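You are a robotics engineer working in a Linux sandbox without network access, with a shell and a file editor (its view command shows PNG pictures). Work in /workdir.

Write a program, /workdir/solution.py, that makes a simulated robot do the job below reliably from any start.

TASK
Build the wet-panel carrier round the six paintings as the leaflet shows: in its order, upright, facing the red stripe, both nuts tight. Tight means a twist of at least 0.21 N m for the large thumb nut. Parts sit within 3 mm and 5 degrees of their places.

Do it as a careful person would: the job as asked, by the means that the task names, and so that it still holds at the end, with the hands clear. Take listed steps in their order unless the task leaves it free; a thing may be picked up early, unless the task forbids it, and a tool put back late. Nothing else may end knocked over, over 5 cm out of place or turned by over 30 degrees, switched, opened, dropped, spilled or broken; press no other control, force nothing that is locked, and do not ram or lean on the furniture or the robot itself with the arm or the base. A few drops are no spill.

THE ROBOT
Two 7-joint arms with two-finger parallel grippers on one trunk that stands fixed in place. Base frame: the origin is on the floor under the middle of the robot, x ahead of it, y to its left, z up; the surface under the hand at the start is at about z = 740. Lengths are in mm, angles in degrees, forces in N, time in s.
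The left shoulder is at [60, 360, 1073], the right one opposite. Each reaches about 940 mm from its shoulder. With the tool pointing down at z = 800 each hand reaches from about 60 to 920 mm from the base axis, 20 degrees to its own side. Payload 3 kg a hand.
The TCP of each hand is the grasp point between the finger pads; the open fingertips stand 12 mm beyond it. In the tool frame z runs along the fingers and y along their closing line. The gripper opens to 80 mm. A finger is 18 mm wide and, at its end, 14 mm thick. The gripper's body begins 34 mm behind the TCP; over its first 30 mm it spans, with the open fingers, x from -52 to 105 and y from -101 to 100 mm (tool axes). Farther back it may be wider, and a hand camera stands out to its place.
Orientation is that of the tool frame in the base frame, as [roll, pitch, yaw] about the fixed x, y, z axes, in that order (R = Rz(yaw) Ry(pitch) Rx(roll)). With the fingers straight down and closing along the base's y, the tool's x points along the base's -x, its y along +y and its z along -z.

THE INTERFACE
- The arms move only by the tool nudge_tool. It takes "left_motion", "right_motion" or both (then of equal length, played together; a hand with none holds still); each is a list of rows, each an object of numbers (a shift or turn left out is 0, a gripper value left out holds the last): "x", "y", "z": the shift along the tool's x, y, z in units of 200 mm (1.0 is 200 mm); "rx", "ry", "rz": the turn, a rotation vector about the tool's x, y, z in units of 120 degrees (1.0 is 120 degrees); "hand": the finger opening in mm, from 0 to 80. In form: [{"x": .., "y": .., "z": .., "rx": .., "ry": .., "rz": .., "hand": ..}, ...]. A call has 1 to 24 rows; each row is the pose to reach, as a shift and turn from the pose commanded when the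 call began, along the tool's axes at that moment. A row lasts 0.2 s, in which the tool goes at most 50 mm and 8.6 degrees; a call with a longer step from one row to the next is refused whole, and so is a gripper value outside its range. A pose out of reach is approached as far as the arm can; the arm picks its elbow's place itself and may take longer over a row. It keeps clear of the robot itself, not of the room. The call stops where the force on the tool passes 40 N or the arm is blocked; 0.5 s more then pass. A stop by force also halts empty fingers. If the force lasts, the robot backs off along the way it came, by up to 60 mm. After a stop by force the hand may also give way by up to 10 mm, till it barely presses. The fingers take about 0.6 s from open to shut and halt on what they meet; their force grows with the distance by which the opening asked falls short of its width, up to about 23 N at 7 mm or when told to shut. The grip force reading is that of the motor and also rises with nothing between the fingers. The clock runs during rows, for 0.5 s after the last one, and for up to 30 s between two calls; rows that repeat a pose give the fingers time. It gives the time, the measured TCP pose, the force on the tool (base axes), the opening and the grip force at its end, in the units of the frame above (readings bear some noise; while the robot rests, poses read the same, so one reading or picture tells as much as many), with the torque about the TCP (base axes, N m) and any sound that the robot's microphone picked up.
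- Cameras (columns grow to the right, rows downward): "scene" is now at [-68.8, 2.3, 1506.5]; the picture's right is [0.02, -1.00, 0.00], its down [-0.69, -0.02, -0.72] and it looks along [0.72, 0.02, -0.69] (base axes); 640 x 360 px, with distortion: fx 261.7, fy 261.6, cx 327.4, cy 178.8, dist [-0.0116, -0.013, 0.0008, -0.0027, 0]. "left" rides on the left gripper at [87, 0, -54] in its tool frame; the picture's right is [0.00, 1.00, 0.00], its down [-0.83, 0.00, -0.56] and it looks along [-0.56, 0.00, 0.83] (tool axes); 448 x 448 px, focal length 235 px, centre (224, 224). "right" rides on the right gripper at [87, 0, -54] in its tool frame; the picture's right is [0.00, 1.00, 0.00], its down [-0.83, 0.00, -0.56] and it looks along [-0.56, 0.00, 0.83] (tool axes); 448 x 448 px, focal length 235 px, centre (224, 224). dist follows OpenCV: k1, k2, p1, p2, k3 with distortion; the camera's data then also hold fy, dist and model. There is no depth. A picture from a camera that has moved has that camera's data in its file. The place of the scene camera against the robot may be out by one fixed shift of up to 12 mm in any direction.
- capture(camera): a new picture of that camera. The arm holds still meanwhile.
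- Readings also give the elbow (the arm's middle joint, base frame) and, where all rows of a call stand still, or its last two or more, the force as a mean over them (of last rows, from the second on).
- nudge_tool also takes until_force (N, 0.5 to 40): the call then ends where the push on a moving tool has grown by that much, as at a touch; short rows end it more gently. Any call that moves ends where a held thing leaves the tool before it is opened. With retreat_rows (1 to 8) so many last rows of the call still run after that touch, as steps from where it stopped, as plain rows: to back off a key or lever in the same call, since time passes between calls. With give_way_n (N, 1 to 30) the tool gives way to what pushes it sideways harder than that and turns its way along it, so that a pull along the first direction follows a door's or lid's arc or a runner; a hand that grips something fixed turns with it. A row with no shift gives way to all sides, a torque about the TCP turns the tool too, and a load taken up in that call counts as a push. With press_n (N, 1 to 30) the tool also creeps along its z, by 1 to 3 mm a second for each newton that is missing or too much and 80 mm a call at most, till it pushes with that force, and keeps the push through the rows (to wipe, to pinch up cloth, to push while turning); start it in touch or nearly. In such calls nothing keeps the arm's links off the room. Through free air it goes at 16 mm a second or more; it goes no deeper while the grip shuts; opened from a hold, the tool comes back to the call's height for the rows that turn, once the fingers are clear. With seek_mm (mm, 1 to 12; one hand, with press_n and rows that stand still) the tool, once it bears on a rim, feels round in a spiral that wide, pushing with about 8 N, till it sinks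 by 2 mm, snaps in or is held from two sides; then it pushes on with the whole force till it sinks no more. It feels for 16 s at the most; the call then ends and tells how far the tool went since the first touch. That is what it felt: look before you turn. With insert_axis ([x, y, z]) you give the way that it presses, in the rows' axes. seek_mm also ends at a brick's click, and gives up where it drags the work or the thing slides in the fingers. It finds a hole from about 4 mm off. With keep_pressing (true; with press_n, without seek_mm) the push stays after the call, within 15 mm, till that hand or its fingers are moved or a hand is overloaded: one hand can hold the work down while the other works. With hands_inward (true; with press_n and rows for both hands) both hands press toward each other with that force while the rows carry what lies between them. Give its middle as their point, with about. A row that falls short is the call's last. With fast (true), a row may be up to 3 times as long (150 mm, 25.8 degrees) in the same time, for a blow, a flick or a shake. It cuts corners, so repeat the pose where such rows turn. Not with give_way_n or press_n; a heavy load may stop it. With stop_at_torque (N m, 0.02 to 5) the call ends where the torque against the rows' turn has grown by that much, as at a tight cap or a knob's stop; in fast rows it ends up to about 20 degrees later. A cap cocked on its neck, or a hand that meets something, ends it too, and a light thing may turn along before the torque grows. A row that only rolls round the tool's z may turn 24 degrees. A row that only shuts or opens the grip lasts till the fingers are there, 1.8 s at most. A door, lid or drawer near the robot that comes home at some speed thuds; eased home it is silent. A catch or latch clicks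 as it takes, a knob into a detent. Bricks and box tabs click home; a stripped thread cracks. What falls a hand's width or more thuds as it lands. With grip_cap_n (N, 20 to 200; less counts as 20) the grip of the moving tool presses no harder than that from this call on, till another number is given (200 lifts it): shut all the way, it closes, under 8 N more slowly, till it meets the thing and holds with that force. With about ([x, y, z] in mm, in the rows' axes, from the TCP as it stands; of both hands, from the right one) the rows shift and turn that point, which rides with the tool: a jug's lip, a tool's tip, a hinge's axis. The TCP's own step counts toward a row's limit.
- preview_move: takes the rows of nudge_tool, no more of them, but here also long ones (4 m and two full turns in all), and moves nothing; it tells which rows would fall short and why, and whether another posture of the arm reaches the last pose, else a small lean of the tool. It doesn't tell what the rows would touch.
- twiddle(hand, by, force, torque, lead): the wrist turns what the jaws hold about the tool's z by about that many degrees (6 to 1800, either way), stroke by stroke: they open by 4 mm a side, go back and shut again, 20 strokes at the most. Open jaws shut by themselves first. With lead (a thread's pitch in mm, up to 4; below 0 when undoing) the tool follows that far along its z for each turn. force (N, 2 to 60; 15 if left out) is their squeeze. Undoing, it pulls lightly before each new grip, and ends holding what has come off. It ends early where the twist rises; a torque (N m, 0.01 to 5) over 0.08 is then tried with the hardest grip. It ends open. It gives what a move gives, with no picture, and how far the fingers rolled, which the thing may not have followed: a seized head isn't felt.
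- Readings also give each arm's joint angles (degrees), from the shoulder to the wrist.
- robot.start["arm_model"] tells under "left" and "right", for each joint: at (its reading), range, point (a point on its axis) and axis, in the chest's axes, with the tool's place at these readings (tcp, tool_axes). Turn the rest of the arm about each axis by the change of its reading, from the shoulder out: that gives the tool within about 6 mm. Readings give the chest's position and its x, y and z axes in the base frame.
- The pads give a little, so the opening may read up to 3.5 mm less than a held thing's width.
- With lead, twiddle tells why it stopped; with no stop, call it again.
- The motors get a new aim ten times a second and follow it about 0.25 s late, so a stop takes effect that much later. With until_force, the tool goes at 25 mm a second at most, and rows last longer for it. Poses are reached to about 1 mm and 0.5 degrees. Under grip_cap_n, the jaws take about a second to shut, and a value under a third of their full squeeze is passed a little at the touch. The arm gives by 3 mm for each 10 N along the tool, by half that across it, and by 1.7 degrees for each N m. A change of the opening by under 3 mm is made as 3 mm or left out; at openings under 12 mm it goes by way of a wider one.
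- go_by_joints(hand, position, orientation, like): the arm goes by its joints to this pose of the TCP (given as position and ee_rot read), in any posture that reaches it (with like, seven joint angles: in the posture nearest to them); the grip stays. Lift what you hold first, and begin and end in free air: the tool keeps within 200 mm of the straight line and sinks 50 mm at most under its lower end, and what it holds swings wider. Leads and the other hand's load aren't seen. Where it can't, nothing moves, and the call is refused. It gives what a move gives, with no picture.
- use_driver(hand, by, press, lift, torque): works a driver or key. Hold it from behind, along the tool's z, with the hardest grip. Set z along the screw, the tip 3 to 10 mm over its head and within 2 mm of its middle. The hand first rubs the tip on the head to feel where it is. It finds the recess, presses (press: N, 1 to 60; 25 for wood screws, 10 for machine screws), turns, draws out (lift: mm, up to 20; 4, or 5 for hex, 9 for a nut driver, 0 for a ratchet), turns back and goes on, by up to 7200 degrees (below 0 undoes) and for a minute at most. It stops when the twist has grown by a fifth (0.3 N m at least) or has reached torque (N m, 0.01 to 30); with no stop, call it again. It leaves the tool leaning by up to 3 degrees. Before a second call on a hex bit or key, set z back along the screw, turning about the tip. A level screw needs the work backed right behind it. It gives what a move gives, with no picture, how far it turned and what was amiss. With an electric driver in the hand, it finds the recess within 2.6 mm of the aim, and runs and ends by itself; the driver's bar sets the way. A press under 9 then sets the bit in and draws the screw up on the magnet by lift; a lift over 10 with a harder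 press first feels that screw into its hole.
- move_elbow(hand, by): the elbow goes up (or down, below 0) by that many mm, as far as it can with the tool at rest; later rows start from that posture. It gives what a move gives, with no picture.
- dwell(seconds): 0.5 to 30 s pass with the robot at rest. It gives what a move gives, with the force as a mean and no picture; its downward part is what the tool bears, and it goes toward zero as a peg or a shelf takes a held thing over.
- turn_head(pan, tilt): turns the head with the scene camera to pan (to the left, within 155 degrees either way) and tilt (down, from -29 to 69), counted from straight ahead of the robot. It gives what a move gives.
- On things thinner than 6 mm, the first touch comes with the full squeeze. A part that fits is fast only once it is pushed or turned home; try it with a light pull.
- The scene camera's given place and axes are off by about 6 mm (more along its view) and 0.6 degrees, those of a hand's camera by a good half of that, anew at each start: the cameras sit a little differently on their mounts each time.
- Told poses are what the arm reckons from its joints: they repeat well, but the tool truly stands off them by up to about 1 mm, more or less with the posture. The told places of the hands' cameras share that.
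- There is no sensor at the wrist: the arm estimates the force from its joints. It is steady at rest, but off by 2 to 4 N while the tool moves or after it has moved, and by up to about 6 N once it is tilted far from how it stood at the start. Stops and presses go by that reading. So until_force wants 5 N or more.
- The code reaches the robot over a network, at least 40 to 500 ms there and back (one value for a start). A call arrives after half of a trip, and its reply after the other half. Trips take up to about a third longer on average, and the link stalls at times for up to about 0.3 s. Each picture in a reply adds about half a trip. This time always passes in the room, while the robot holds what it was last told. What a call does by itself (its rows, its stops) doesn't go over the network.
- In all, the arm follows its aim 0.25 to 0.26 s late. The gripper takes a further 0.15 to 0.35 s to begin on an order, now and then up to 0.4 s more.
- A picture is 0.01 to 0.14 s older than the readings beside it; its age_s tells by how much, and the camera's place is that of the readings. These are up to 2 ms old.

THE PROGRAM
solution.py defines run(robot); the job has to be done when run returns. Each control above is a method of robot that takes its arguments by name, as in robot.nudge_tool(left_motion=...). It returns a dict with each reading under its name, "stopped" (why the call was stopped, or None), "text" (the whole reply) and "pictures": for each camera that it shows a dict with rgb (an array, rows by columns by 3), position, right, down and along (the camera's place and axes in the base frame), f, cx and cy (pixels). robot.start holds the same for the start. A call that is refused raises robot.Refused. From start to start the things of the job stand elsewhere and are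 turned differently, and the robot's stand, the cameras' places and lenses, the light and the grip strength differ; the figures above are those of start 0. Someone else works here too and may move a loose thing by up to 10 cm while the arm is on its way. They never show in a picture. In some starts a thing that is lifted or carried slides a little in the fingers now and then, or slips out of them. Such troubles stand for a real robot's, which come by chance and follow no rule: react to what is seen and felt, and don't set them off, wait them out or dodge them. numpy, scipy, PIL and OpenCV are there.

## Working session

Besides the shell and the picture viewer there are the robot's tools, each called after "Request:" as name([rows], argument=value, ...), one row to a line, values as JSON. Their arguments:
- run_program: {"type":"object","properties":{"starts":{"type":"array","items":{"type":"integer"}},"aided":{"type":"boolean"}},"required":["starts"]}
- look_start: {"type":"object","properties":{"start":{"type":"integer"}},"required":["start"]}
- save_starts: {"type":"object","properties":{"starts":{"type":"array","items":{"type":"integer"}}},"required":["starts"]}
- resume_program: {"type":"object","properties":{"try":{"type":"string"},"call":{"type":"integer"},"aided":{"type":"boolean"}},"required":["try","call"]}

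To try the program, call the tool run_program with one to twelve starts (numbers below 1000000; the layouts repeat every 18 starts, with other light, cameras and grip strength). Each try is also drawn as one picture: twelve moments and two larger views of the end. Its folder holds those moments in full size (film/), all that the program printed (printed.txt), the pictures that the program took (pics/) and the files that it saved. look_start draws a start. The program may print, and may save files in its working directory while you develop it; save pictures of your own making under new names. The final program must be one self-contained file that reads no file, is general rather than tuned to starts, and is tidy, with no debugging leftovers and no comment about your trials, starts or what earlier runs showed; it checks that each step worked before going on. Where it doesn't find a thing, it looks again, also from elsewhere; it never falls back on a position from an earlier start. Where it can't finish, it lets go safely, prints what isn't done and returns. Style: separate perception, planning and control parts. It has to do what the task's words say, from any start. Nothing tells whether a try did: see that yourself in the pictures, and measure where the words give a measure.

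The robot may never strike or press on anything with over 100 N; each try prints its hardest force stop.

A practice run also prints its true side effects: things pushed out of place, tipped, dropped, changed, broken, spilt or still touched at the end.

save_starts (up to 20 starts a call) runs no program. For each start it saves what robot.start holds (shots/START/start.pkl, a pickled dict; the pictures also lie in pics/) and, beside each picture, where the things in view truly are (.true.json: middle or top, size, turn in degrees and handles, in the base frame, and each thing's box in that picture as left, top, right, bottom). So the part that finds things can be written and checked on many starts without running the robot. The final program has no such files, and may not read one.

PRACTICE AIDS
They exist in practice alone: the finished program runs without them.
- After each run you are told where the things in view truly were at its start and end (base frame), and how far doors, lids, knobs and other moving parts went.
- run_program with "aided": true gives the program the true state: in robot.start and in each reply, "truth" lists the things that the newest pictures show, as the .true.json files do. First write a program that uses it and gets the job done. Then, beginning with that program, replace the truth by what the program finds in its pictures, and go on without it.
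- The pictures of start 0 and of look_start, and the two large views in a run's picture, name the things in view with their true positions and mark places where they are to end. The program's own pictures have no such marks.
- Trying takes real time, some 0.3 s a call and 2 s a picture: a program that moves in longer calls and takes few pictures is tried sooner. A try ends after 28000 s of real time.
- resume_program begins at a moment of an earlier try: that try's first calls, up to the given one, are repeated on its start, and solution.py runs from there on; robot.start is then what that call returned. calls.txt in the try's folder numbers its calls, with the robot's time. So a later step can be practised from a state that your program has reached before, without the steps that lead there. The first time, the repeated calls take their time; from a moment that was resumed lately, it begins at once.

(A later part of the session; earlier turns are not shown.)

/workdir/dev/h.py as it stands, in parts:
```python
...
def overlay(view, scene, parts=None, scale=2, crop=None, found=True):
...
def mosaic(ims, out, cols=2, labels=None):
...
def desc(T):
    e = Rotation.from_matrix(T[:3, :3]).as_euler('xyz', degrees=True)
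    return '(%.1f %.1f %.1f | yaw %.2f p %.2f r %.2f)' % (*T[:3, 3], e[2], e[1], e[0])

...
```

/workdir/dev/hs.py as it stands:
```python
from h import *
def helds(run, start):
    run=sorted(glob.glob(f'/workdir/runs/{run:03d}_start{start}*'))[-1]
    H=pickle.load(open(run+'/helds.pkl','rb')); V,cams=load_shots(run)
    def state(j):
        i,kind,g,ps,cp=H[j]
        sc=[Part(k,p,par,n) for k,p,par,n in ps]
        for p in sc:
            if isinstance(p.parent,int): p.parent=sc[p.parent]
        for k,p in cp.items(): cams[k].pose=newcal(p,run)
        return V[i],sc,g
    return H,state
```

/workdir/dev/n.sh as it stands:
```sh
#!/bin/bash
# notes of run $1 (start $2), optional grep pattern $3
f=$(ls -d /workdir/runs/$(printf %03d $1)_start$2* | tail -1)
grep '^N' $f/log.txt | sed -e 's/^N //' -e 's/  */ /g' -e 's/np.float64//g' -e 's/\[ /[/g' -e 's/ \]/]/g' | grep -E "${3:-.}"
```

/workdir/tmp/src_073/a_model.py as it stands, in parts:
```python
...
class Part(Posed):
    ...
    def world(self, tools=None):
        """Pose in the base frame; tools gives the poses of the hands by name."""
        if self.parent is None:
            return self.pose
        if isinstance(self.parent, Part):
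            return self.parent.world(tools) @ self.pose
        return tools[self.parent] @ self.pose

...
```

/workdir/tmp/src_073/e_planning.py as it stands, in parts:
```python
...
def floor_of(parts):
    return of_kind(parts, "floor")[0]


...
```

```bash
cd /workdir; dev/n.sh 73 227 | grep -v survey | sed -n 1,110p | cut -c1-150; echo ======; dev/n.sh 73 237 | grep -v survey | sed -n 1,75p | cut -c1-150
```

```text
 [('floor', 709, 199, -117), ('rack', 742, -88, -105), ('rack', 630, 483, -85), ('handle', 433, 486, 82), ('bar', 526, 147, 83), ('stand', 671, -233, 
plan [('bar', [-38, 168, 7]), ('floor', [-100, -50, 0])]
sight bar base [-0.4 -1.6 -0.2] own [0.97 68.14] T d[-0.4 0.3 0.] yaw -0.1 tilt 0
along bar 0.0
hold bar k 0 [0.96 0.96] [0.1 0.2 0.1] T d[-0.6 0.5 0.5] yaw -0.1 tilt 0
hold bar k 0 [0.93 0.93] [0.1 0.2 0.1] T d[-0.4 0.2 0.6] yaw 0.0 tilt 0
hold bar k 0 [0.94 0.94] [0. 0.3 0.1] T d[-0.4 0.3 0.7] yaw 0.1 tilt 0
hold bar k 0 [0.96 0.96] [0. 0.3 0.2] T d[-0.4 0.5 0.6] yaw 0.0 tilt 0
lowered bar -0.2 0.2
sight bar base [-0. -0. -0.] own [0.98 68.19] T d[-0.4 0.4 0.] yaw 0.0 tilt 0
sight floor base [-0.6 -0.4 0.1] own [0.79 161.48] T d[0.1 0. -0.5] yaw -0.2 tilt 0
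sight floor base [0.5 -5.8 3.2] own [0.82 158.49] T d[0.6 -0.2 -0.5] yaw -0.5 tilt 0
sight floor base [0. -0. 0.] own [0.81 160.35] T d[0.6 -0.2 -0.5] yaw -0.5 tilt 0
sight floor base [0.1 -5.4 -3.] own [0.83 159.58] T d[0.9 0.1 -0.5] yaw -0.1 tilt 0
== choice wall right 2.4 (90, 2) call 110
sight wall base [0.2 -0.7 -0.1] own [0. 0. 0. 0. 0. 0.1] [0.83 56.82] T d[-0. 0.8 -0.5] yaw 0.5 tilt 0
hold wall k 0 [0.73 0.73] [-0.3 0.5 0.2] T d[-0.4 0.8 -0.1] yaw -0.3 tilt 0
hold wall k 0 [0.79 0.79] [-0.2 0.5 0.2] T d[-0.4 0. -0.] yaw -0.1 tilt 0
floor [-0.8 2.4 0.6] 0.66 T d[-1.6 0.6 -0.5] yaw -0.7 tilt 0
over wall [-0.2 -0. 0.7 -0.2 0.2 -0.] 0.79 base [-0. 0.1 -0.] T d[-0.4 0. 0.1] yaw -0.1 tilt 0
hold wall k 0 [0.74 0.74] [-0.2 0.5 0.2] T d[-0.6 0.7 0.5] yaw 0.4 tilt 0
over wall [-0.2 -0. 0.3 -0.2 0.2 -0.1] 0.73 base [0.4 -0.3 -0.3] T d[-0.7 0.7 0.3] yaw 0.4 tilt 0
hold wall k 0 [0.76 0.76] [-0.3 0.6 0.3] T d[0.3 0.1 1.] yaw -0.1 tilt 0
over wall [-0.2 -0.1 0.3 -0.1 0.3 -0.] 0.74 base [0.3 -0.3 -0.1] T d[0.3 0.2 0.7] yaw -0.1 tilt 0
lowered wall -0.2 0.2
seat wall [(0.87, [-0.2, 0.1]), (0.77, [-0.2, 0.1]), (0.24, [37.1, -2.0])]
confirm wall 0.0 T d[-0. 0.2 -0.5] yaw -0.0 tilt 0
== choice wall left 2.4 (90, 2) call 139
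sight wall base [0.6 0.8 0.] own [-0.1 -0. 0. 0. 0. -0.] [0.72 59.63] T d[1.7 -0.4 -0.5] yaw -0.1 tilt 0
hold wall k 0 [0.6 0.6] [-0.2 -0.7 -0.4] T d[1.2 -0.5 -0.5] yaw -0.1 tilt 0
hold wall k 0 [0.65 0.65] [-0.5 -0.6 -0.6] T d[-0. -1.5 -0.2] yaw -0.4 tilt 0
over wall [-0.5 0.2 0.1 -0.3 -0.7 -0.3] 0.65 base [0.2 -0.2 -0.2] T d[0. -1.2 0.5] yaw -0.4 tilt 0
hold wall k 0 [0.61 0.61] [-0.4 -0.6 -0.6] T d[0.3 -1.1 0.1] yaw -0.4 tilt 1
over wall [-0.4 0.2 0. -0.4 -0.6 -0.3] 0.61 base [0.1 -0.1 -0.1] T d[0.5 -0.8 0.8] yaw -0.4 tilt 1
hold wall k 0 [0.6 0.6] [-0.4 -0.6 -0.6] T d[1. -1.6 0.] yaw -0.4 tilt 1
over wall [-0.3 0.2 -0.1 -0.4 -0.6 -0.3] 0.59 base [0. -0.1 -0.1] T d[1.1 -1.3 0.5] yaw -0.4 tilt 1
lowered wall 9.0 0.2
hold wall k 0 [0.58 0.58] [-0.4 -0.6 -0.6] T d[0.7 -0.9 0.] yaw -0.4 tilt 1
over wall [-0.4 0.2 0. -0.4 -0.6 -0.3] 0.58 base [-0.1 -0.1 -0.2] T d[0.9 -0.6 0.7] yaw -0.4 tilt 1
hold wall k 0 [0.58 0.58] [-0.3 -0.7 -0.6] T d[-0. -1.1 -0.3] yaw -0.4 tilt 1
over wall [-0.3 0.2 0. -0.4 -0.6 -0.3] 0.58 base [-0.3 -0. -0.3] T d[0.2 -0.8 0.4] yaw -0.4 tilt 1
lowered wall 9.1 0.3
held wall k 9 [0.59 0.6] [-1.3 -0.4 -0.1] T d[0.2 -0.6 -0.4] yaw -0.3 tilt 1
over wall [-0.2 0.1 0.6 -0. -0.1 -0.2] 0.72 base [0. -0. -0.1] T d[0.2 -0.5 0.] yaw -0.3 tilt 1
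hold wall k 0 [0.65 0.65] [-0.2 0.2 -0.1] T d[-0.4 -0.2 0.2] yaw -0.3 tilt 0
over wall [-0.2 0.1 0.2 0.1 -0.2 -0.2] 0.64 base [0.3 0.1 0.] T d[-0.3 -0.1 0.2] yaw -0.3 tilt 0
lowered wall 9.3 0.1
hold wall k 0 [0.67 0.67] [-0.2 0.3 -0.2] T d[-0.4 0.2 -0.5] yaw -0.3 tilt 0
over wall [-0.2 0.1 0.9 0. -0.2 -0.2] 0.67 base [-0. -0.2 -0.2] T d[-0.3 0.4 0.2] yaw -0.3 tilt 0
hold wall k 0 [0.66 0.66] [-0.2 0.2 -0.1] T d[0.4 0.4 0.2] yaw -0.3 tilt 0
over wall [-0.2 0.1 0.7 0.1 -0.2 -0.2] 0.65 base [-0.1 -0.2 -0.1] T d[0.4 0.6 0.8] yaw -0.3 tilt 0
lowered wall 8.7 0.1
hold wall k 0 [0.66 0.66] [-0.2 0.2 -0.2] T d[-0.3 -0.3 0.3] yaw -0.3 tilt 0
over wall [-0.2 0.1 0.6 0. -0.2 -0.2] 0.66 base [-0. -0.1 -0.1] T d[-0.2 -0.1 0.7] yaw -0.3 tilt 0
hold wall k 0 [0.61 0.61] [-0.4 0.3 -0.2] T d[0.4 0.4 0.4] yaw -0.4 tilt 0
over wall [-0.3 0.1 0.9 0.1 -0.2 -0.3] 0.61 base [-0.2 -0. -0.1] T d[0.5 0.5 1.] yaw -0.4 tilt 0
lowered wall 8.5 0.1
hold wall k 0 [0.66 0.66] [-0.1 0.2 -0.1] T d[0.6 0. 0.] yaw 0.1 tilt 0
over wall [-0.1 0.1 0.9 -0.1 -0.1 -0.2] 0.66 base [0.1 0. -0.1] T d[0.7 0.2 0.8] yaw 0.1 tilt 0
hold wall k 0 [0.64 0.64] [-0.2 0.2 -0.1] T d[-0.4 0.2 -0.6] yaw 0.1 tilt 0
over wall [-0.2 0.1 0.6 0. -0.1 -0.3] 0.63 base [0.1 -0.1 0.] T d[-0.3 0.3 -0.2] yaw 0.0 tilt 0
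lowered wall 8.7 0.2
hold wall k 0 [0.65 0.65] [-0.2 0.2 -0.] T d[0.7 -0. -0.3] yaw 0.1 tilt 0
over wall [-0.2 0.1 0.8 -0. -0.1 -0.2] 0.65 base [-0.5 -0.2 -0.2] T d[0.7 0.1 0.3] yaw 0.1 tilt 0
hold wall k 0 [0.65 0.65] [-0.2 0.2 -0.1] T d[0.5 -0.3 -0.6] yaw 0.3 tilt 0
over wall [-0.2 0.1 0.4 0.1 -0. -0.2] 0.64 base [0.1 -0. 0.] T d[0.6 -0.2 -0.5] yaw 0.3 tilt 0
lowered wall 9.0 0.2
hold wall k 0 [0.67 0.67] [-0.4 0.3 0.] T d[0.2 -0.5 0.2] yaw -0.4 tilt 0
over wall [-0.3 0.1 0.9 0.2 0. -0.3] 0.67 base [-0.3 -0.1 -0.2] T d[0.3 -0.4 0.8] yaw -0.4 tilt 0
hold wall k 0 [0.64 0.64] [-0.2 0.2 -0.] T d[0.6 -0.4 0.4] yaw 0.3 tilt 0
over wall [-0.1 0.1 0.8 0. -0. -0.2] 0.64 base [-0.1 -0.1 -0.1] T d[0.7 -0.3 1.] yaw 0.3 tilt 0
lowered wall 8.5 0.3
!!!! trouble the wall doesn't go in ['assemble', 'seat_wall', 'lower_onto']
hold wall k 0 [0.63 0.63] [0.4 0. -0.1] T d[0.6 -0.6 -0.8] yaw -0.1 tilt 0
over wall [0.4 0.1 -0. -0.1 -0.1 -0.2] 0.62 base [0. 0. -0.] T d[0.6 -0.5 -0.9] yaw -0.2 tilt 0
hold wall k 0 [0.62 0.62] [-0.1 0.3 0.1] T d[0.3 -0.3 -0.7] yaw -0.2 tilt 0
over wall [-0.1 0.1 0.3 0.3 0.1 -0.3] 0.62 base [0.2 -0. 0.] T d[0.3 -0.2 -0.7] yaw -0.3 tilt 0
hold wall k 0 [0.68 0.68] [0.2 0.2 -0.] T d[0.8 -0.5 0.2] yaw -0.1 tilt 0
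over wall [0.2 0. 0.2 0.1 -0.1 -0.1] 0.68 base [-0.1 -0. -0.] T d[0.8 -0.4 0.2] yaw -0.1 tilt 0
lowered wall 0.3 0.3
== choice wall left 2.4 (90, 2) call 257
sight wall base [0. -1.2 0.2] own [-0. -0. 0. 0. 0. -0.] [0.69 55.33] T d[1.8 -0.3 -0.5] yaw -0.3 tilt 0
hold wall k 0 [0.61 0.61] [-0.1 -0.3 0.] T d[1.8 -1.4 -0.8] yaw -0.2 tilt 0
hold wall k 0 [0.67 0.67] [-0.2 -1. -0.7] T d[0.3 -1.2 -0.6] yaw -0.5 tilt 1
over wall [-0.2 0.2 -0.4 -0.4 -0.8 -0.3] 0.65 base [0.2 -0. -0.1] T d[0.5 -0.9 -0.] yaw -0.5 tilt 1
hold wall k 0 [0.59 0.59] [-0.2 -1. -0.7] T d[1. -0.4 -0.6] yaw 0.1 tilt 1
over wall [-0.2 0.2 -0.2 -0.4 -0.7 -0.2] 0.59 base [-0.1 -0.1 -0.2] T d[1.2 -0.2 0.2] yaw 0.1 tilt 1
hold wall k 0 [0.59 0.59] [-0.2 -0.9 -0.7] T d[0.5 -0.3 -0.] yaw 0.1 tilt 1
over wall [-0.2 0.1 -0.2 -0.4 -0.7 -0.2] 0.59 base [-0.1 -0. -0.1] T d[0.6 -0. 0.7] yaw 0.1 tilt 1
lowered wall 8.8 0.2
hold wall k 0 [0.61 0.61] [-0.2 -1. -0.7] T d[0.3 -1.1 -0.3] yaw -0.4 tilt 1
over wall [-0.2 0.1 -0.5 -0.3 -0.8 -0.3] 0.6 base [-0.5 -0. -0.2] T d[0.5 -0.8 0.2] yaw -0.5 tilt 1
hold wall k 0 [0.6 0.6] [-0.2 -0.9 -0.8] T d[0.2 -0.6 0.1] yaw -0.5 tilt 1
over wall [-0.2 0.2 -0.6 -0.3 -0.8 -0.3] 0.6 base [0. -0.2 0.] T d[0.4 -0.4 0.4] yaw -0.5 tilt 1
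lowered wall 9.1 0.1
held wall k 9 [0.57 0.59] [-1.1 -0.7 -0.2] T d[0.1 -0.5 0.] yaw 0.1 tilt 0
over wall [0. 0.1 0.4 -0.1 -0.1 -0.2] 0.7 base [-0.6 -0.1 -0.2] T d[0.1 -0.4 0.5] yaw 0.1 tilt 0
hold wall k 0 [0.65 0.65] [-0. -0.1 -0.2] T d[-0.1 -0.6 -0.8] yaw 0.1 tilt 0
over wall [-0. 0.1 0.4 -0. -0.2 -0.2] 0.66 base [0.1 -0. -0.1] T d[-0. -0.5 -0.3] yaw 0.1 tilt 0
lowered wall 8.8 0.4
hold wall k 0 [0.68 0.68] [0. -0.1 -0.2] T d[0.6 -0.2 -0.1] yaw -0.4 tilt 0
over wall [-0. 0.1 0.5 -0. -0.2 -0.2] 0.68 base [-0.4 -0.1 -0.1] T d[0.7 -0. 0.6] yaw -0.4 tilt 0
hold wall k 0 [0.65 0.65] [-0. -0.1 -0.3] T d[0.3 -0.6 0.1] yaw -0.4 tilt 0
over wall [-0. 0.1 0.7 0. -0.3 -0.2] 0.65 base [-0.2 -0. -0.2] T d[0.4 -0.4 0.9] yaw -0.4 tilt 0
lowered wall 8.6 0.2
hold wall k 0 [0.63 0.63] [-0. -0.1 -0.3] T d[0.2 -0.8 0.1] yaw 0.1 tilt 0
over wall [-0. 0.1 0.5 -0. -0.3 -0.2] 0.64 base [-0.4 -0.1 -0.2] T d[0.3 -0.7 0.7] yaw 0.1 tilt 0
hold wall k 0 [0.64 0.64] [-0. -0.1 -0.2] T d[-0. -0.3 0.4] yaw 0.1 tilt 0
over wall [-0. 0.1 0.4 -0. -0.2 -0.2] 0.64 base [-0. -0. -0.1] T d[0. -0.2 0.9] yaw 0.1 tilt 0
lowered wall 8.6 0.2
======
 [('floor', 631, 11, 9), ('rack', 647, -225, -81), ('rack', 633, 236, -81), ('handle', 471, 300, 88), ('bar', 433, -5, 89), ('stand', 514, -439, 66), 
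plan [('handle', [-47, -33, 32]), ('floor', [20, 0, 0])]
sight handle base [0.6 -0.4 0.2] own [0.82 86.68] T d[-1.4 -0.6 1.3] yaw -0.3 tilt 0
along handle 0.2
hold handle k 0 [0.88 0.88] [0.2 0.7 -0.1] T d[-1. -0.1 1.5] yaw -0.3 tilt 0
hold handle k 0 [0.95 0.95] [-0. -0.1 -0.] T d[-0.5 -0.3 1.1] yaw 0.1 tilt 0
hold handle k 0 [0.93 0.93] [-0.2 -0.2 0.1] T d[-0.7 -0.3 0.7] yaw 0.1 tilt 0
hold handle k 0 [0.93 0.93] [-0.2 -0.3 0.2] T d[-1.2 -0.3 0.7] yaw 0.1 tilt 0
lowered handle 0.3 0.1
sight handle base [-0.4 -0.2 -0.1] own [0.8 86.66] T d[-1.2 -0.5 1.3] yaw 0.1 tilt 0
sight floor base [0.3 -0.5 0.] own [0.84 159.45] T d[-0.7 1. -0.5] yaw -0.1 tilt 0
sight floor base [0.5 0.1 -0.3] own [0.86 157.69] T d[-0.5 0.5 -0.5] yaw 0.0 tilt 0
== choice wall right 2.3 (90, 2) call 98
sight wall base [0.4 -0.1 -0.] own [-0.1 -0. 0. 0. 0. -0.] [0.79 54.18] T d[-0.8 -0. -0.5] yaw -0.4 tilt 0
held wall k 0 [0.45 0.45] [-0.2 0.5 -0.] T d[-0.4 -0.2 0.3] yaw -0.4 tilt 0
held wall k 9 [0.44 0.52] [-1.2 0.9 0.3] T d[0.2 0.3 0.9] yaw 0.3 tilt 0
over wall [0.1 -0. -0.5 -0.8 0.3 0.3] 0.64 base [0.2 0.4 -0.1] T d[0.2 0.3 0.6] yaw 0.4 tilt 0
hold wall k 0 [0.63 0.63] [0. 0.5 0.4] T d[0.5 0.6 1.6] yaw 0.1 tilt 1
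over wall [0. -0. -0.2 -0.6 0.2 0.3] 0.67 base [0.1 -0. 0.1] T d[0.3 0.5 1.] yaw 0.4 tilt 1
hold wall k 0 [0.63 0.63] [0.1 -0.1 0.3] T d[0.4 0. 0.9] yaw -0.0 tilt 1
over wall [0.1 -0. -0.2 -0.7 0.3 0.3] 0.63 base [-0.2 0.1 -0.3] T d[0.4 0. 0.8] yaw 0.0 tilt 1
lowered wall 7.7 0.3
hold wall k 0 [0.66 0.66] [0.1 -0.1 0.3] T d[0.7 0.8 1.] yaw 0.4 tilt 1
over wall [0. 0. -0.4 -0.7 0.3 0.3] 0.65 base [0.6 -0.3 0.5] T d[0.7 0.7 0.7] yaw 0.5 tilt 1
hold wall k 0 [0.61 0.61] [0.1 -0.1 0.3] T d[0.6 -0.1 0.1] yaw 0.4 tilt 0
over wall [0.1 -0. -0.1 -0.7 0.3 0.2] 0.6 base [-0.4 0.3 -0.3] T d[0.6 -0.1 0.1] yaw 0.3 tilt 0
lowered wall 7.4 0.3
hold wall k 0 [0.68 0.68] [0.1 -0.1 0.3] T d[0.5 0. 0.3] yaw -0.3 tilt 1
over wall [0. 0.1 -0.3 -0.7 0.3 0.1] 0.67 base [0.4 -0.2 0.3] T d[0.4 0. 0.] yaw -0.3 tilt 1
hold wall k 0 [0.63 0.63] [0. 0.7 0.3] T d[0.5 -0.1 1.] yaw -0.2 tilt 1
over wall [0. -0. -0.1 -0.6 0.2 0.4] 0.63 base [0. -0.2 -0.] T d[0.4 -0.2 0.3] yaw -0.0 tilt 1
lowered wall 8.2 0.2
hold wall k 0 [0.68 0.68] [0.1 -0.1 0.3] T d[0.9 0.4 0.6] yaw -0.2 tilt 1
over wall [0.1 0. -0.5 -0.7 0.2 0.2] 0.67 base [0.1 0.1 0.1] T d[0.8 0.4 0.2] yaw -0.2 tilt 1
hold wall k 0 [0.62 0.62] [0.1 -0.1 0.2] T d[0.7 -0.1 1.] yaw -0.1 tilt 1
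over wall [0.1 -0. -0.6 -0.7 0.2 0.3] 0.61 base [-0. 0.3 0.2] T d[0.6 -0.1 0.6] yaw -0.1 tilt 1
lowered wall 6.9 0.2
hold wall k 0 [0.67 0.67] [0.1 -0.1 0.3] T d[0.3 0.8 1.1] yaw 0.3 tilt 1
over wall [0.1 0. -0.3 -0.7 0.2 0.2] 0.66 base [-0. 0.2 -0.1] T d[0.3 0.8 0.9] yaw 0.3 tilt 1
hold wall k 0 [0.58 0.58] [0. -0.1 0.2] T d[0.4 -0.1 0.3] yaw 0.4 tilt 0
over wall [0.1 0. -0.2 -0.7 0.3 0.2] 0.59 base [-0.3 0.3 -0.1] T d[0.5 -0. 0.1] yaw 0.5 tilt 0
lowered wall 6.4 0.4
hold wall k 0 [0.68 0.68] [0.1 -0.1 0.3] T d[0.7 0.5 0.6] yaw -0.2 tilt 1
over wall [0.1 0. -0.4 -0.8 0.3 0.1] 0.67 base [0.2 -0. 0.1] T d[0.6 0.4 0.4] yaw -0.1 tilt 1
hold wall k 0 [0.58 0.58] [-0. 0.3 0.2] T d[0. -0.3 1.4] yaw -0.3 tilt 1
over wall [0.1 -0. -0.1 -0.7 0.3 0.3] 0.61 base [-0.3 0.1 -0.3] T d[0.3 -0.1 1.] yaw -0.0 tilt 1
lowered wall 7.5 0.1
hold wall k 0 [0.65 0.65] [0. 0.5 0.4] T d[0.6 0.8 1.5] yaw 0.4 tilt 0
over wall [-0. 0.1 0.4 -0.7 0.3 0.1] 0.66 base [0.7 -0.4 0.4] T d[0.5 0.7 1.4] yaw 0.4 tilt 0
hold wall k 0 [0.59 0.59] [-0.1 -0.1 -0.2] T d[-0.3 0.1 1.4] yaw 0.2 tilt 0
over wall [-0. -0. -0.3 0. -0.4 0.] 0.55 base [-0.1 0.1 -0.] T d[-0.2 0. 1.4] yaw 0.2 tilt 0
lowered wall 8.1 0.5
hold wall k 0 [0.67 0.67] [0.1 -0.1 0.3] T d[1.1 -0. 0.8] yaw 0.3 tilt 0
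over wall [0.1 -0. -0.3 -0.7 0.3 0.3] 0.66 base [0. 0.1 0.1] T d[1. -0. 0.6] yaw 0.4 tilt 0
hold wall k 0 [0.63 0.63] [0.1 -0.3 0.1] T d[0.9 0.1 0.9] yaw -0.1 tilt 1
over wall [0.1 -0. -0.5 -0.8 0.1 0.3] 0.63 base [-0. 0.2 -0.1] T d[0.9 0. 0.7] yaw -0.1 tilt 1
lowered wall 7.8 0.2
!!!! trouble the wall doesn't go in ['assemble', 'seat_wall', 'lower_onto']
hold wall k 0 [0.68 0.68] [0.1 -0.2 0.3] T d[0.3 0.9 0.2] yaw -0.3 tilt 1
over wall [0.1 0. -0.2 -0.7 0.3 0.2] 0.67 base [0. 0. 0.] T d[0.2 0.8 0.3] yaw -0.3 tilt 1
hold wall k 0 [0.6 0.6] [-0. -0.1 0.1] T d[0.2 0.4 0.8] yaw -0.5 tilt 1
over wall [-0. 0. -0.1 -0.1 0. -0.1] 0.6 base [0. 0. 0.] T d[0.2 0.3 0.8] yaw -0.5 tilt 1
hold wall k 0 [0.53 0.53] [0.1 -0.4 -0.3] T d[0.9 0.5 0.6] yaw -0.3 tilt 0
over wall [0. -0. -0.4 -0.2 -0.3 0.1] 0.52 base [0. 0. 0.] T d[0.9 0.4 0.6] yaw -0.3 tilt 0
lowered wall -0.1 0.4
plan [('floor', [0, -25, -12])]
sight floor base [1.3 -2.1 1.] own [0.83 161.98] T d[-0.8 0.3 -0.5] yaw 0.1 tilt 0
sight floor base [1.2 -6.2 3.4] own [0.85 160.35] T d[-0.4 0.9 -0.5] yaw -0.5 tilt 0
sight floor base [-0.2 0.6 0.] own [0.75 168.17] T d[-0.2 0.3 -0.5] yaw -0.5 tilt 0
sight floor base [-0.1 3.7 1.8] own [0.75 168.01] T d[-0.3 0.4 -0.5] yaw 0.5 tilt 0
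sight floor base [0.5 0.1 -0.] own [0.81 168.12] T d[-0.9 0.3 -0.5] yaw 0.5 tilt 0
sight floor base [0.3 -1.1 0.7] own [0.83 168.3] T d[-1.1 -0.6 -0.5] yaw 0.2 tilt 0
== choice wall right 2.3 (90, 2) call 269
sight wall base [1.4 -0.7 -0.] own [-0.2 0. 0. 0. 0. 0.] [0.81 54.9] T d[-0. 0.1 -0.5] yaw -0.4 tilt 0
loose bar 0.44
```

```bash
cd /workdir; cat dev/h.py; cat dev/sh.py; sed -n 200,355p src/a_model.py
```

```text
"""offline helpers"""
import pickle, glob, os, sys
import numpy as np
_src = ''.join(open(f).read() for f in sorted(glob.glob('/workdir/src/[a-z]_*.py')))
def note(*a): pass
exec(compile(_src, 'all', 'exec'), globals())
from PIL import Image, ImageDraw
np.set_printoptions(precision=2, suppress=True, linewidth=200)

def tool_from(rd, h):
    T = frame(*rd[h + '_position'], *rd[h + '_ee_rot'][::-1]); return T

def load_shots(run, cams=None):
    cams = cams or {n: Camera(n) for n in ('left', 'right', 'scene')}
    S = pickle.load(open(f'{run}/shots.pkl', 'rb')); V = []
    for tag, cam, rep in S:
        rd = rep.get('readings')
        tools = {h: tool_from(rd, h) if rd else frame(0, 0, 3000) for h in HANDS}
        gaps = {h: rd[h + '_finger_gap'] if rd else 80 for h in HANDS}
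        v = View(cams[cam], rep['pictures'][cam], tools, gaps); v.tag = tag; v.truth = rep.get('truth'); V.append(v)
    return V, cams

def scene_from_truth(T):
    kinds = {'carrier floor': 'floor', 'grooved end wall': 'wall', 'plywood guard': 'guard', 'landscape painting': 'painting', 'clamping bar': 'bar', 'carrying handle': 'handle', 'large thumb nut': 'nut'}
    out = []; seen = set()
    for t in T:
        key = (t['name'], tuple(t['centre']))
        if t['name'] not in kinds or key in seen: continue
        seen.add(key); k = kinds[t['name']]
        z = t['foot_top_z'][0] + (TENON if k == 'wall' else 0)
        p = Part(k, frame(t['centre'][0], t['centre'][1], z, t['yaw'])); out.append(p)
        if k == 'wall': out.append(Part('stand', frame(t['centre'][0], t['centre'][1], TABLE, t['yaw'])))
        if k == 'guard': out.append(Part('rack', p.pose @ frame(0, -SLOT_Y[0], -SLOT_FLOOR)))
    return out

def overlay(view, scene, parts=None, scale=2, crop=None, found=True):
    im = np.clip(view.rgb, 0, 255).astype(np.uint8).copy()
    edge = cv2.Canny((view.free * 255).astype(np.uint8), 50, 100) > 0
    im[edge] = (255, 0, 255)
    im = cv2.resize(im, None, fx=scale, fy=scale, interpolation=cv2.INTER_CUBIC)
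    parts = scene if parts is None else parts
    if parts:
        e = Edges(view, parts, scene, 3)
        if len(e.pixel):
            f, s = e.nearest(np.zeros(len(e.pixel)), 1.0)
            for p, n, ff, ss, w in zip(e.pixel, e.normal, f, s, e.weight):
                t = np.array([n[1], -n[0]]) * 2.0
                ok = ss > 0.4 and abs(ff) < 0.9
                col = (0, 255, 0) if ok else (255, 0, 0) if ss > 0.4 else (0, 0, 255)
                if w <= 0.151: col = (0, 255, 255)
                a, b = ((p - t + .5) * scale - .5) * 16, ((p + t + .5) * scale - .5) * 16
                cv2.line(im, tuple(a.astype(int).tolist()), tuple(b.astype(int).tolist()), col, 1, cv2.LINE_AA, 4)
    if view.camera.name != 'scene': im = im[::-1, ::-1]
    if crop: im = im[crop[1] * scale:crop[3] * scale, crop[0] * scale:crop[2] * scale]
    return np.ascontiguousarray(im)

def mosaic(ims, out, cols=2, labels=None):
    h = max(i.shape[0] for i in ims); w = max(i.shape[1] for i in ims)
    M = np.zeros((h * ((len(ims) + cols - 1) // cols), w * cols, 3), np.uint8)
    for j, i in enumerate(ims):
        i = np.ascontiguousarray(i)
        if labels: cv2.putText(i, str(labels[j]), (4, 14), cv2.FONT_HERSHEY_SIMPLEX, 0.5, (255, 255, 0), 1, cv2.LINE_AA)
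        M[h * (j // cols):h * (j // cols) + i.shape[0], w * (j % cols):w * (j % cols) + i.shape[1]] = i
    Image.fromarray(M).save(out)

def desc(T):
    e = Rotation.from_matrix(T[:3, :3]).as_euler('xyz', degrees=True)
    return '(%.1f %.1f %.1f | yaw %.2f p %.2f r %.2f)' % (*T[:3, 3], e[2], e[1], e[0])

def edge_report(views, scene, part, select, axis, tol=2.5, label=''):
    """least-squares offset (mm) along a local axis of the pieces chosen by select(local points, normals)"""
    A = []; B = []
    for v in views:
        e = Edges(v, [part], scene, 8)
        if not len(e.pixel): continue
        f, s = e.nearest(np.zeros(len(e.pixel)), tol)
        J = e.jacobian(e.misfit()[1], part)[:, :3]
        ax = axis(e.local) if callable(axis) else np.array(axis, float)
        j = (J * ax).sum(1)
        m = select(e.local) & (s > 0.5) & (e.weight > 0.16) & (abs(j) > 0.5 * np.linalg.norm(J, axis=1))
        A += list(j[m]); B += list(f[m])
    A = np.array(A); B = np.array(B)
    if len(A): print('%-22s n=%3d median %.2f  iqr %.2f' % (label, len(A), np.median(B / A), np.subtract(*np.percentile(B / A, [75, 25]))))
    else: print(label, 'none')

def truth_scene(start):
    from truth import things
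    return scene_from_truth(things(start % 18))

def load_state(path, cams):
    d = pickle.load(open(path, 'rb')); sc = [Part(k, p, par, n) for k, p, par, n in d['parts']]
    for p in sc:
        if isinstance(p.parent, int): p.parent = sc[p.parent]
    for k, p in d['cams'].items(): cams[k].pose = newcal(p, path)
    return sc

def plan_view(scene, extra=(), k=0.33, title=''):
    """top view; x up, y left"""
    im = np.full((int(800 * k), int(1400 * k), 3), 255, np.uint8)
    px = lambda P: np.c_[(740 - P[:, 1]) * k, (1080 - P[:, 0]) * k]
    col = dict(floor=(200, 120, 0), wall=(150, 80, 0), guard=(200, 160, 60), painting=(0, 0, 255), bar=(0, 160, 0), handle=(0, 0, 0), nut=(255, 0, 0), stand=(160, 160, 160), rack=(160, 160, 160), leaflet=(200, 0, 200))
    def draw(pose, boxes, c):
        for b in boxes: cv2.polylines(im, [cv2.convexHull((px(apply(pose, box_corners(b))) * 8).astype(np.int32))], True, c, 1, cv2.LINE_AA, 3)
    for h in HANDS: cv2.circle(im, tuple(px(shoulder(h)[None])[0].astype(int).tolist()), int(800 * k), (200, 220, 255), 1)
    for p in scene:
        draw(p.world(), p.shape.hull, col[p.kind])
        if p.kind == 'floor': draw(p.world(), [np.array([(-60, -80, 0), (60, -76, 1.)])], (255, 0, 0))
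    for pose, boxes, c in extra: draw(pose, boxes, c)
    cv2.putText(im, title, (4, 14), cv2.FONT_HERSHEY_SIMPLEX, 0.45, (0, 0, 0), 1, cv2.LINE_AA)
    im[-1] = im[:, -1] = 128
    return im

def survey_run(i): return f'/workdir/runs/{33 if i < 9 else 34:03d}_start{i}'

def calibrated(i):
    V,cams=load_shots(survey_run(i))
    for n,p in pickle.load(open(f'/workdir/tmp/cal{i}.pkl','rb')).items(): cams[n].pose=p
    return V,cams,truth_scene(i)

def scene(i):
    """true layout with parents and names"""
    sc=truth_scene(i)
    for p,n in zip([p for p in sc if p.kind=='painting'],('purple','blue','green','yellow','orange','red')): p.name=n+' painting'
    for p in sc:
        for kinds,base in ((('wall',),'stand'),(('guard','painting'),'rack')):
            if p.kind in kinds: p.attach(min([b for b in sc if b.kind==base],key=lambda b:np.linalg.norm(b.pose[:3,3]-p.pose[:3,3])))
    sc.append(Part('leaflet',frame(990,117,TABLE,-86) if i==11 else pickle.load(open(f'/workdir/tmp/leaf{i}.pkl','rb'))))
    return sc

def _attach(self, parent, tools=None):
    pose = self.world(tools); self.parent, self.pose = parent, np.eye(4); self.pose = inverse(self.world(tools)) @ pose
Part.attach = _attach

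def clean_views(run, calls, gaps=None, cams=None):
    """views of a clean run, by call number; the other hand counts as parked"""
    import json
    run = '/workdir/runs/' + run
    cams = cams or {n: Camera(n) for n in HANDS}
    caps = [int(l.split()[0]) for l in open(run + '/calls.txt') if 'capture' in l]
    F = sorted([f for f in glob.glob(run + '/pics/*.png') if not f.split('/')[-1].startswith('000')], key=lambda f: int(f.split('/')[-1].split('_')[0]))
    M = dict(zip(caps, F)); V = []
    for k, c in enumerate(caps[:calls] if isinstance(calls, int) else calls):
        pic = json.load(open(M[c][:-3] + 'json')); pic['rgb'] = np.array(Image.open(M[c]).convert('RGB'))
        g = gaps[k] if gaps else 80
        V.append(View(cams[M[c].split('_')[-1][:-4]], pic, dict(PARK), {h: g for h in HANDS}))
    return V, cams

def assembled(pose, nuts=1):
    fl = Part('floor', pose); sc = [fl]
    for name, places in LEAFLET:
        kind = name.split()[-1]
        for seats in places[:nuts if kind == 'nut' else 9]: sc.append(Part(kind, seats[0], fl, name))
    return sc

def newcal(p, path='/runs/072_'):
    return CAMERA_MOUNT @ p @ inverse(CAMERA_MOUNT) if int(path.split('/runs/')[1][:3]) <= 72 else p
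from h import *
# sh.py run start shots...   (raw pictures)
run=sorted(glob.glob(f'/workdir/runs/{int(sys.argv[1]):03d}_start{sys.argv[2]}*'))[-1]
S=pickle.load(open(run+'/shots.pkl','rb')); want=sys.argv[3:]
pick=[s for s in S if s[0] in want] if '-' not in want[0] else [s for s in S if int(want[0].split('-')[0])<=int(s[0])<=int(want[0].split('-')[1])]
mosaic([np.array(s[2]['pictures'][s[1]]['rgb'])[::-1,::-1] for s in pick],'/workdir/tmp/m1.png',3,[s[0]+s[1] for s in pick])

def stand_shape():
    return Shape().block(-22, 22, -65, 65, 0, STAND_HEIGHT).rectangle(-4.35, 4.35, -50.3, 50.3, STAND_HEIGHT, dark_inside=True)


def rack_shape():
    shape = Shape().block(-60, 60, -95, 95, 0, 20)
    for y, side in itertools.product(SLOT_Y, (-1, 1)):
        shape.edge((-60, y + side * 2.35, 20), (60, y + side * 2.35, 20), dark=-side * Y)
    return shape


def bar_shape():
    shape = Shape().block(-116, 116, -24, 24, BAR_PAD, BAR_HEIGHT).solid((-60, -18, 0), (60, 18, BAR_PAD))
    for side in (-1, 1):
        shape.circle(side * ROD_X, 0, BAR_HEIGHT, 3.8, 8)
    return shape


def handle_shape():
    """Little but the plate's ends tells where the handle lies along its length, so they count several times."""
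    shape = Shape().solid((-116, -13, 0), (116, 13, PLATE_HEIGHT)).rectangle(-116, 116, -13, 13, PLATE_HEIGHT)
    axis = GRIP_HEIGHT
    shape.round_bar((-34, 0, axis), (34, 0, axis), GRIP_RADIUS).solid((-50, -4.9, axis - 4.9), (50, 4.9, axis + 4.9))
    for side in (-1, 1):
        shape.edge((-116, side * 13, 0), (116, side * 13, 0)).circle(side * ROD_X, 0, PLATE_HEIGHT, 3.8, 8)
        for _ in range(3):
            shape.edge((side * 116, -13, PLATE_HEIGHT), (side * 116, 13, PLATE_HEIGHT))
        shape.solid((side * 44, -6, PLATE_HEIGHT), (side * 57, 6, axis))
    return shape.within(shape.boxes[0], ((-57, -7, 0), (57, 7, HANDLE_HEIGHT)))


def nut_shape():
    """A knurled disc on a collar."""
    shape = Shape().solid((-5, -5, 0), (5, 5, NUT_COLLAR))
    for x, y in ((12.8, 5.3), (9.8, 9.8), (5.3, 12.8)):
        shape.solid((-x, -y, NUT_COLLAR), (x, y, NUT_HEIGHT))
    shape.circle(0, 0, NUT_HEIGHT, 3.2, 8, dark_inside=True).circle(0, 0, NUT_HEIGHT, 13.0, 16).circle(0, 0, 4.8, 13.8, 16)
    shape.circle(0, 0, 0, 3.2, 8, dark_inside=True).circle(0, 0, 0, 6.8, 10).circle(0, 0, NUT_COLLAR, 6.8, 10)
    return shape.round_bar((0, 0, 5), (0, 0, NUT_HEIGHT - 1), 14.0).within(((-14, -14, 0), (14, 14, NUT_HEIGHT)))


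def leaflet_shape():
    sheet, shape = frame(0, -97, 0, roll=-30), Shape()
    for x0, x1, low, high in ((-210, 210, 8, 305), (93, 190, 18, 85)):
        shape.outline(apply(sheet, [(x0, 0, low), (x1, 0, low), (x1, 0, high), (x0, 0, high)]))
    for height in (100, 188):
        shape.edge(*apply(sheet, [(-200, 0, height), (200, 0, height)]))
    steps = apply(sheet, np.linspace(0, 310, 9)[:, None] * Z)
    for lower, upper in zip(steps, steps[1:]):
        shape.solid((-208, upper[1] + 2, lower[2]), (208, 97, upper[2] - 6))
    return shape.within(*[((-214, lower[1], lower[2]), (214, 97, upper[2])) for lower, upper in zip(steps, steps[1:])])


def fingertips_shape():
    """The dark pads of the wide open fingers and the light strips that bear them, in the tool frame."""
    shape, top, tip = Shape(), -5.1, 9.7
    for side in (-1, 1):
        inner, shank, back, outer = side * np.array([41.0, 48.7, 49.35, 54.3])
        shape.edge((9, back, top + 1), (9, back, tip - 1), dark=-side * Y).edge((9, outer, top + 1), (9, outer, tip - 1))
        shape.edge((-8, shank, top), (8, shank, top), dark=-side * Y).edge((-9, inner, top), (-9, shank - side, top))
        shape.edge((9, inner, tip), (9, outer - side, tip)).solid((-9, inner, top), (9, outer, tip))
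    return shape


PANELS, LONG, SMALL = ("guard", "painting"), ("bar", "handle"), ("nut", "handle", "bar")
SHAPES = {
    "leaflet": leaflet_shape(),
    "floor": floor_shape(),
    "wall": wall_shape(),
    "guard": Shape().block(-75, 75, -2, 2, 0, GUARD_HEIGHT),
    "painting": Shape().block(-75, 75, -2, 2, 0, PAINTING_HEIGHT),
    "bar": bar_shape(),
    "handle": handle_shape(),
    "nut": nut_shape(),
    "stand": stand_shape(),
    "rack": rack_shape(),
    "fingertips": fingertips_shape(),
}

# The flat parts: the frame of the middle, with y across the faces, the half width, half thickness and half height.
SLABS = {"painting": (frame(z=50), 75, 2, 50), "guard": (frame(z=18), 75, 2, 18), "wall": (frame(z=54, yaw=90), 76, 8, 54)}

# The hand camera in the tool frame: picture's right, picture's down, line of sight, place.
CAMERA_MOUNT = np.array([[0, -0.8274, -0.5616, 86.6], [1, 0, 0, 0], [0, -0.5616, 0.8274, -53.6], [0, 0, 0, 1]])


def finger_boxes(gap):
    """The two fingers in the tool frame: pads, sloping shanks and roots."""
    boxes = []
    for side in (-1, 1):
        for half, inner, outer, top, bottom in ((9.2, 0, 14.5, -8, 12), (10, 4, 21, -16, -6), (11, 8, 28, -25, -14), (13, 8, 38, -46, -23)):
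            boxes.append(np.sort([(-half, side * (gap / 2 + inner), top), (half, side * (gap / 2 + outer), bottom)], 0))
    return np.array(boxes)


# Palm (lower and upper), wrist, camera (lower and upper), the camera's strut and the block on the far side from it.
PALM_BOXES = np.array([[(-21, -102, -60), (21, 102, -34)], [(-31, -102, -112), (31, 102, -60)],
                       [(-48, -66, -215), (48, 66, -104)], [(74, -16, -60), (105, 16, -46)], [(74, -16, -86), (113, 16, -60)],
                       [(25, -8, -102), (90, 8, -62)], [(-52, -18, -60), (-28, 18, -43)]], float)


class Posed:
    """Something whose pose can be fitted by twists about its own axes, or about the pads if it is held."""

    held = False

    def shift(self, twist):
        if self.held:
            self.pose = pads(self.pose) @ from_twist(twist) @ inverse(pads(self.pose)) @ self.pose
        else:
            self.pose = self.pose @ from_twist(twist)

    def shift_since(self, pose):
        return to_twist(inverse(pads(pose)) @ self.pose @ inverse(pose) @ pads(pose) if self.held else inverse(pose) @ self.pose)


def pads(pose):
    """The tool's frame, turned about the closing line till its z points to the foot of a part held at this pose."""
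    return frame(pitch=np.degrees(np.arctan2(-pose[0, 2], -pose[2, 2])))


class Part(Posed):
    """A thing on the table: its pose counts from its parent, which is another part, a hand's name or None."""

    def __init__(self, kind, pose, parent=None, name=None):
        self.kind, self.shape, self.pose, self.parent = kind, SHAPES[kind], pose, parent
        self.name = name or kind

    def __deepcopy__(self, memo):
        return Part(self.kind, self.pose, copy.deepcopy(self.parent, memo), self.name)

    def world(self, tools=None):
        """Pose in the base frame; tools gives the poses of the hands by name."""
        if self.parent is None:
            return self.pose
        if isinstance(self.parent, Part):
            return self.parent.world(tools) @ self.pose
        return tools[self.parent] @ self.pose

    @property
    def held(self):
        return self.parent in HANDS

    @property
    def holder(self):
        """The name of the hand that carries the part, or None."""
        return self.parent.holder if isinstance(self.parent, Part) else self.parent

    @property
    def base(self):
        """The part that stands on the table and bears this one."""
        return self.parent.base if isinstance(self.parent, Part) else self

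    def rides_on(self, other):
        return self is other or (isinstance(self.parent, Part) and self.parent.rides_on(other))
```

```bash
cd /workdir/dev; cat > t130.py <<'E'
from hs import *
H,state=helds(73,227)
js=[j for j,h in enumerate(H) if h[1]=='wall']
print(js[:40])
ims=[]
for j in js[5:8]:
    v,sc,g=state(j); fl=floor_of(sc)
    T=[t for t in v.truth if 'floor' in t['name'] or 'wall' in t['name']]
    print(j,desc(fl.pose),[(t['name'][:12],t['centre'],t['yaw'],t['tilt']) for t in T])
    for p in sc:
        if p.kind=='wall': print('   wall',p.parent if p.held else p.parent.kind,desc(p.world(v.tools)), desc(p.pose))
    ims.append(overlay(v,sc,[p for p in sc if p.kind in('floor','wall')],2))
mosaic(ims[1:],'../tmp/m1.png',2)
E
OMP_NUM_THREADS=1 python t130.py
```

```text
[4, 5, 6, 7, 8, 9, 10, 11, 12, 13, 14, 15, 16, 17, 18, 19, 20, 21, 22, 23, 24, 25, 26, 27, 28, 29, 30, 31, 32, 33, 34, 35, 36, 37, 38, 39, 40, 41, 42, 43]
9 (607.6 149.6 740.0 | yaw -118.98 p 0.00 r 0.00) [('carrier floo', [607.0, 151.0, 816.0], -119.0, 0), ('grooved end ', [646.0, 217.0, 845.0], -119.0, 0), ('grooved end ', [570.0, 82.0, 804.0], 61.0, 0)]
   wall floor (570.0 81.8 755.0 | yaw 61.02 p 0.00 r 0.00) (77.6 0.0 15.0 | yaw 180.00 p 0.00 r 0.00)
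   wall left (646.6 218.3 796.1 | yaw -118.70 p 0.42 r 0.60) (34.6 0.8 87.8 | yaw -90.26 p -0.36 r -179.36)
10 (605.5 149.1 740.0 | yaw -118.74 p 0.00 r 0.00) [('carrier floo', [607.0, 151.0, 816.0], -119.0, 0), ('grooved end ', [643.0, 217.0, 820.0], -119.0, 1), ('grooved end ', [570.0, 82.0, 804.0], 61.0, 0)]
   wall floor (568.4 81.1 755.0 | yaw 61.30 p 0.25 r 0.03) (77.5 0.2 15.0 | yaw -179.97 p 0.25 r 0.03)
   wall left (642.3 218.2 771.0 | yaw -118.65 p 0.25 r -0.34) (34.7 1.1 87.8 | yaw -90.28 p -0.48 r -179.41)
11 (605.1 148.3 740.0 | yaw -118.57 p 0.00 r 0.00) [('carrier floo', [607.0, 151.0, 816.0], -119.0, 0), ('grooved end ', [643.0, 216.0, 814.0], -119.0, 1), ('grooved end ', [570.0, 82.0, 804.0], 61.0, 0)]
   wall floor (568.4 80.3 755.0 | yaw 61.48 p 0.35 r 0.04) (77.3 0.2 15.0 | yaw -179.95 p 0.35 r 0.04)
   wall left (642.1 217.2 764.9 | yaw -118.67 p -0.15 r 0.07) (34.8 1.0 87.7 | yaw -90.27 p -0.45 r -179.43)
```

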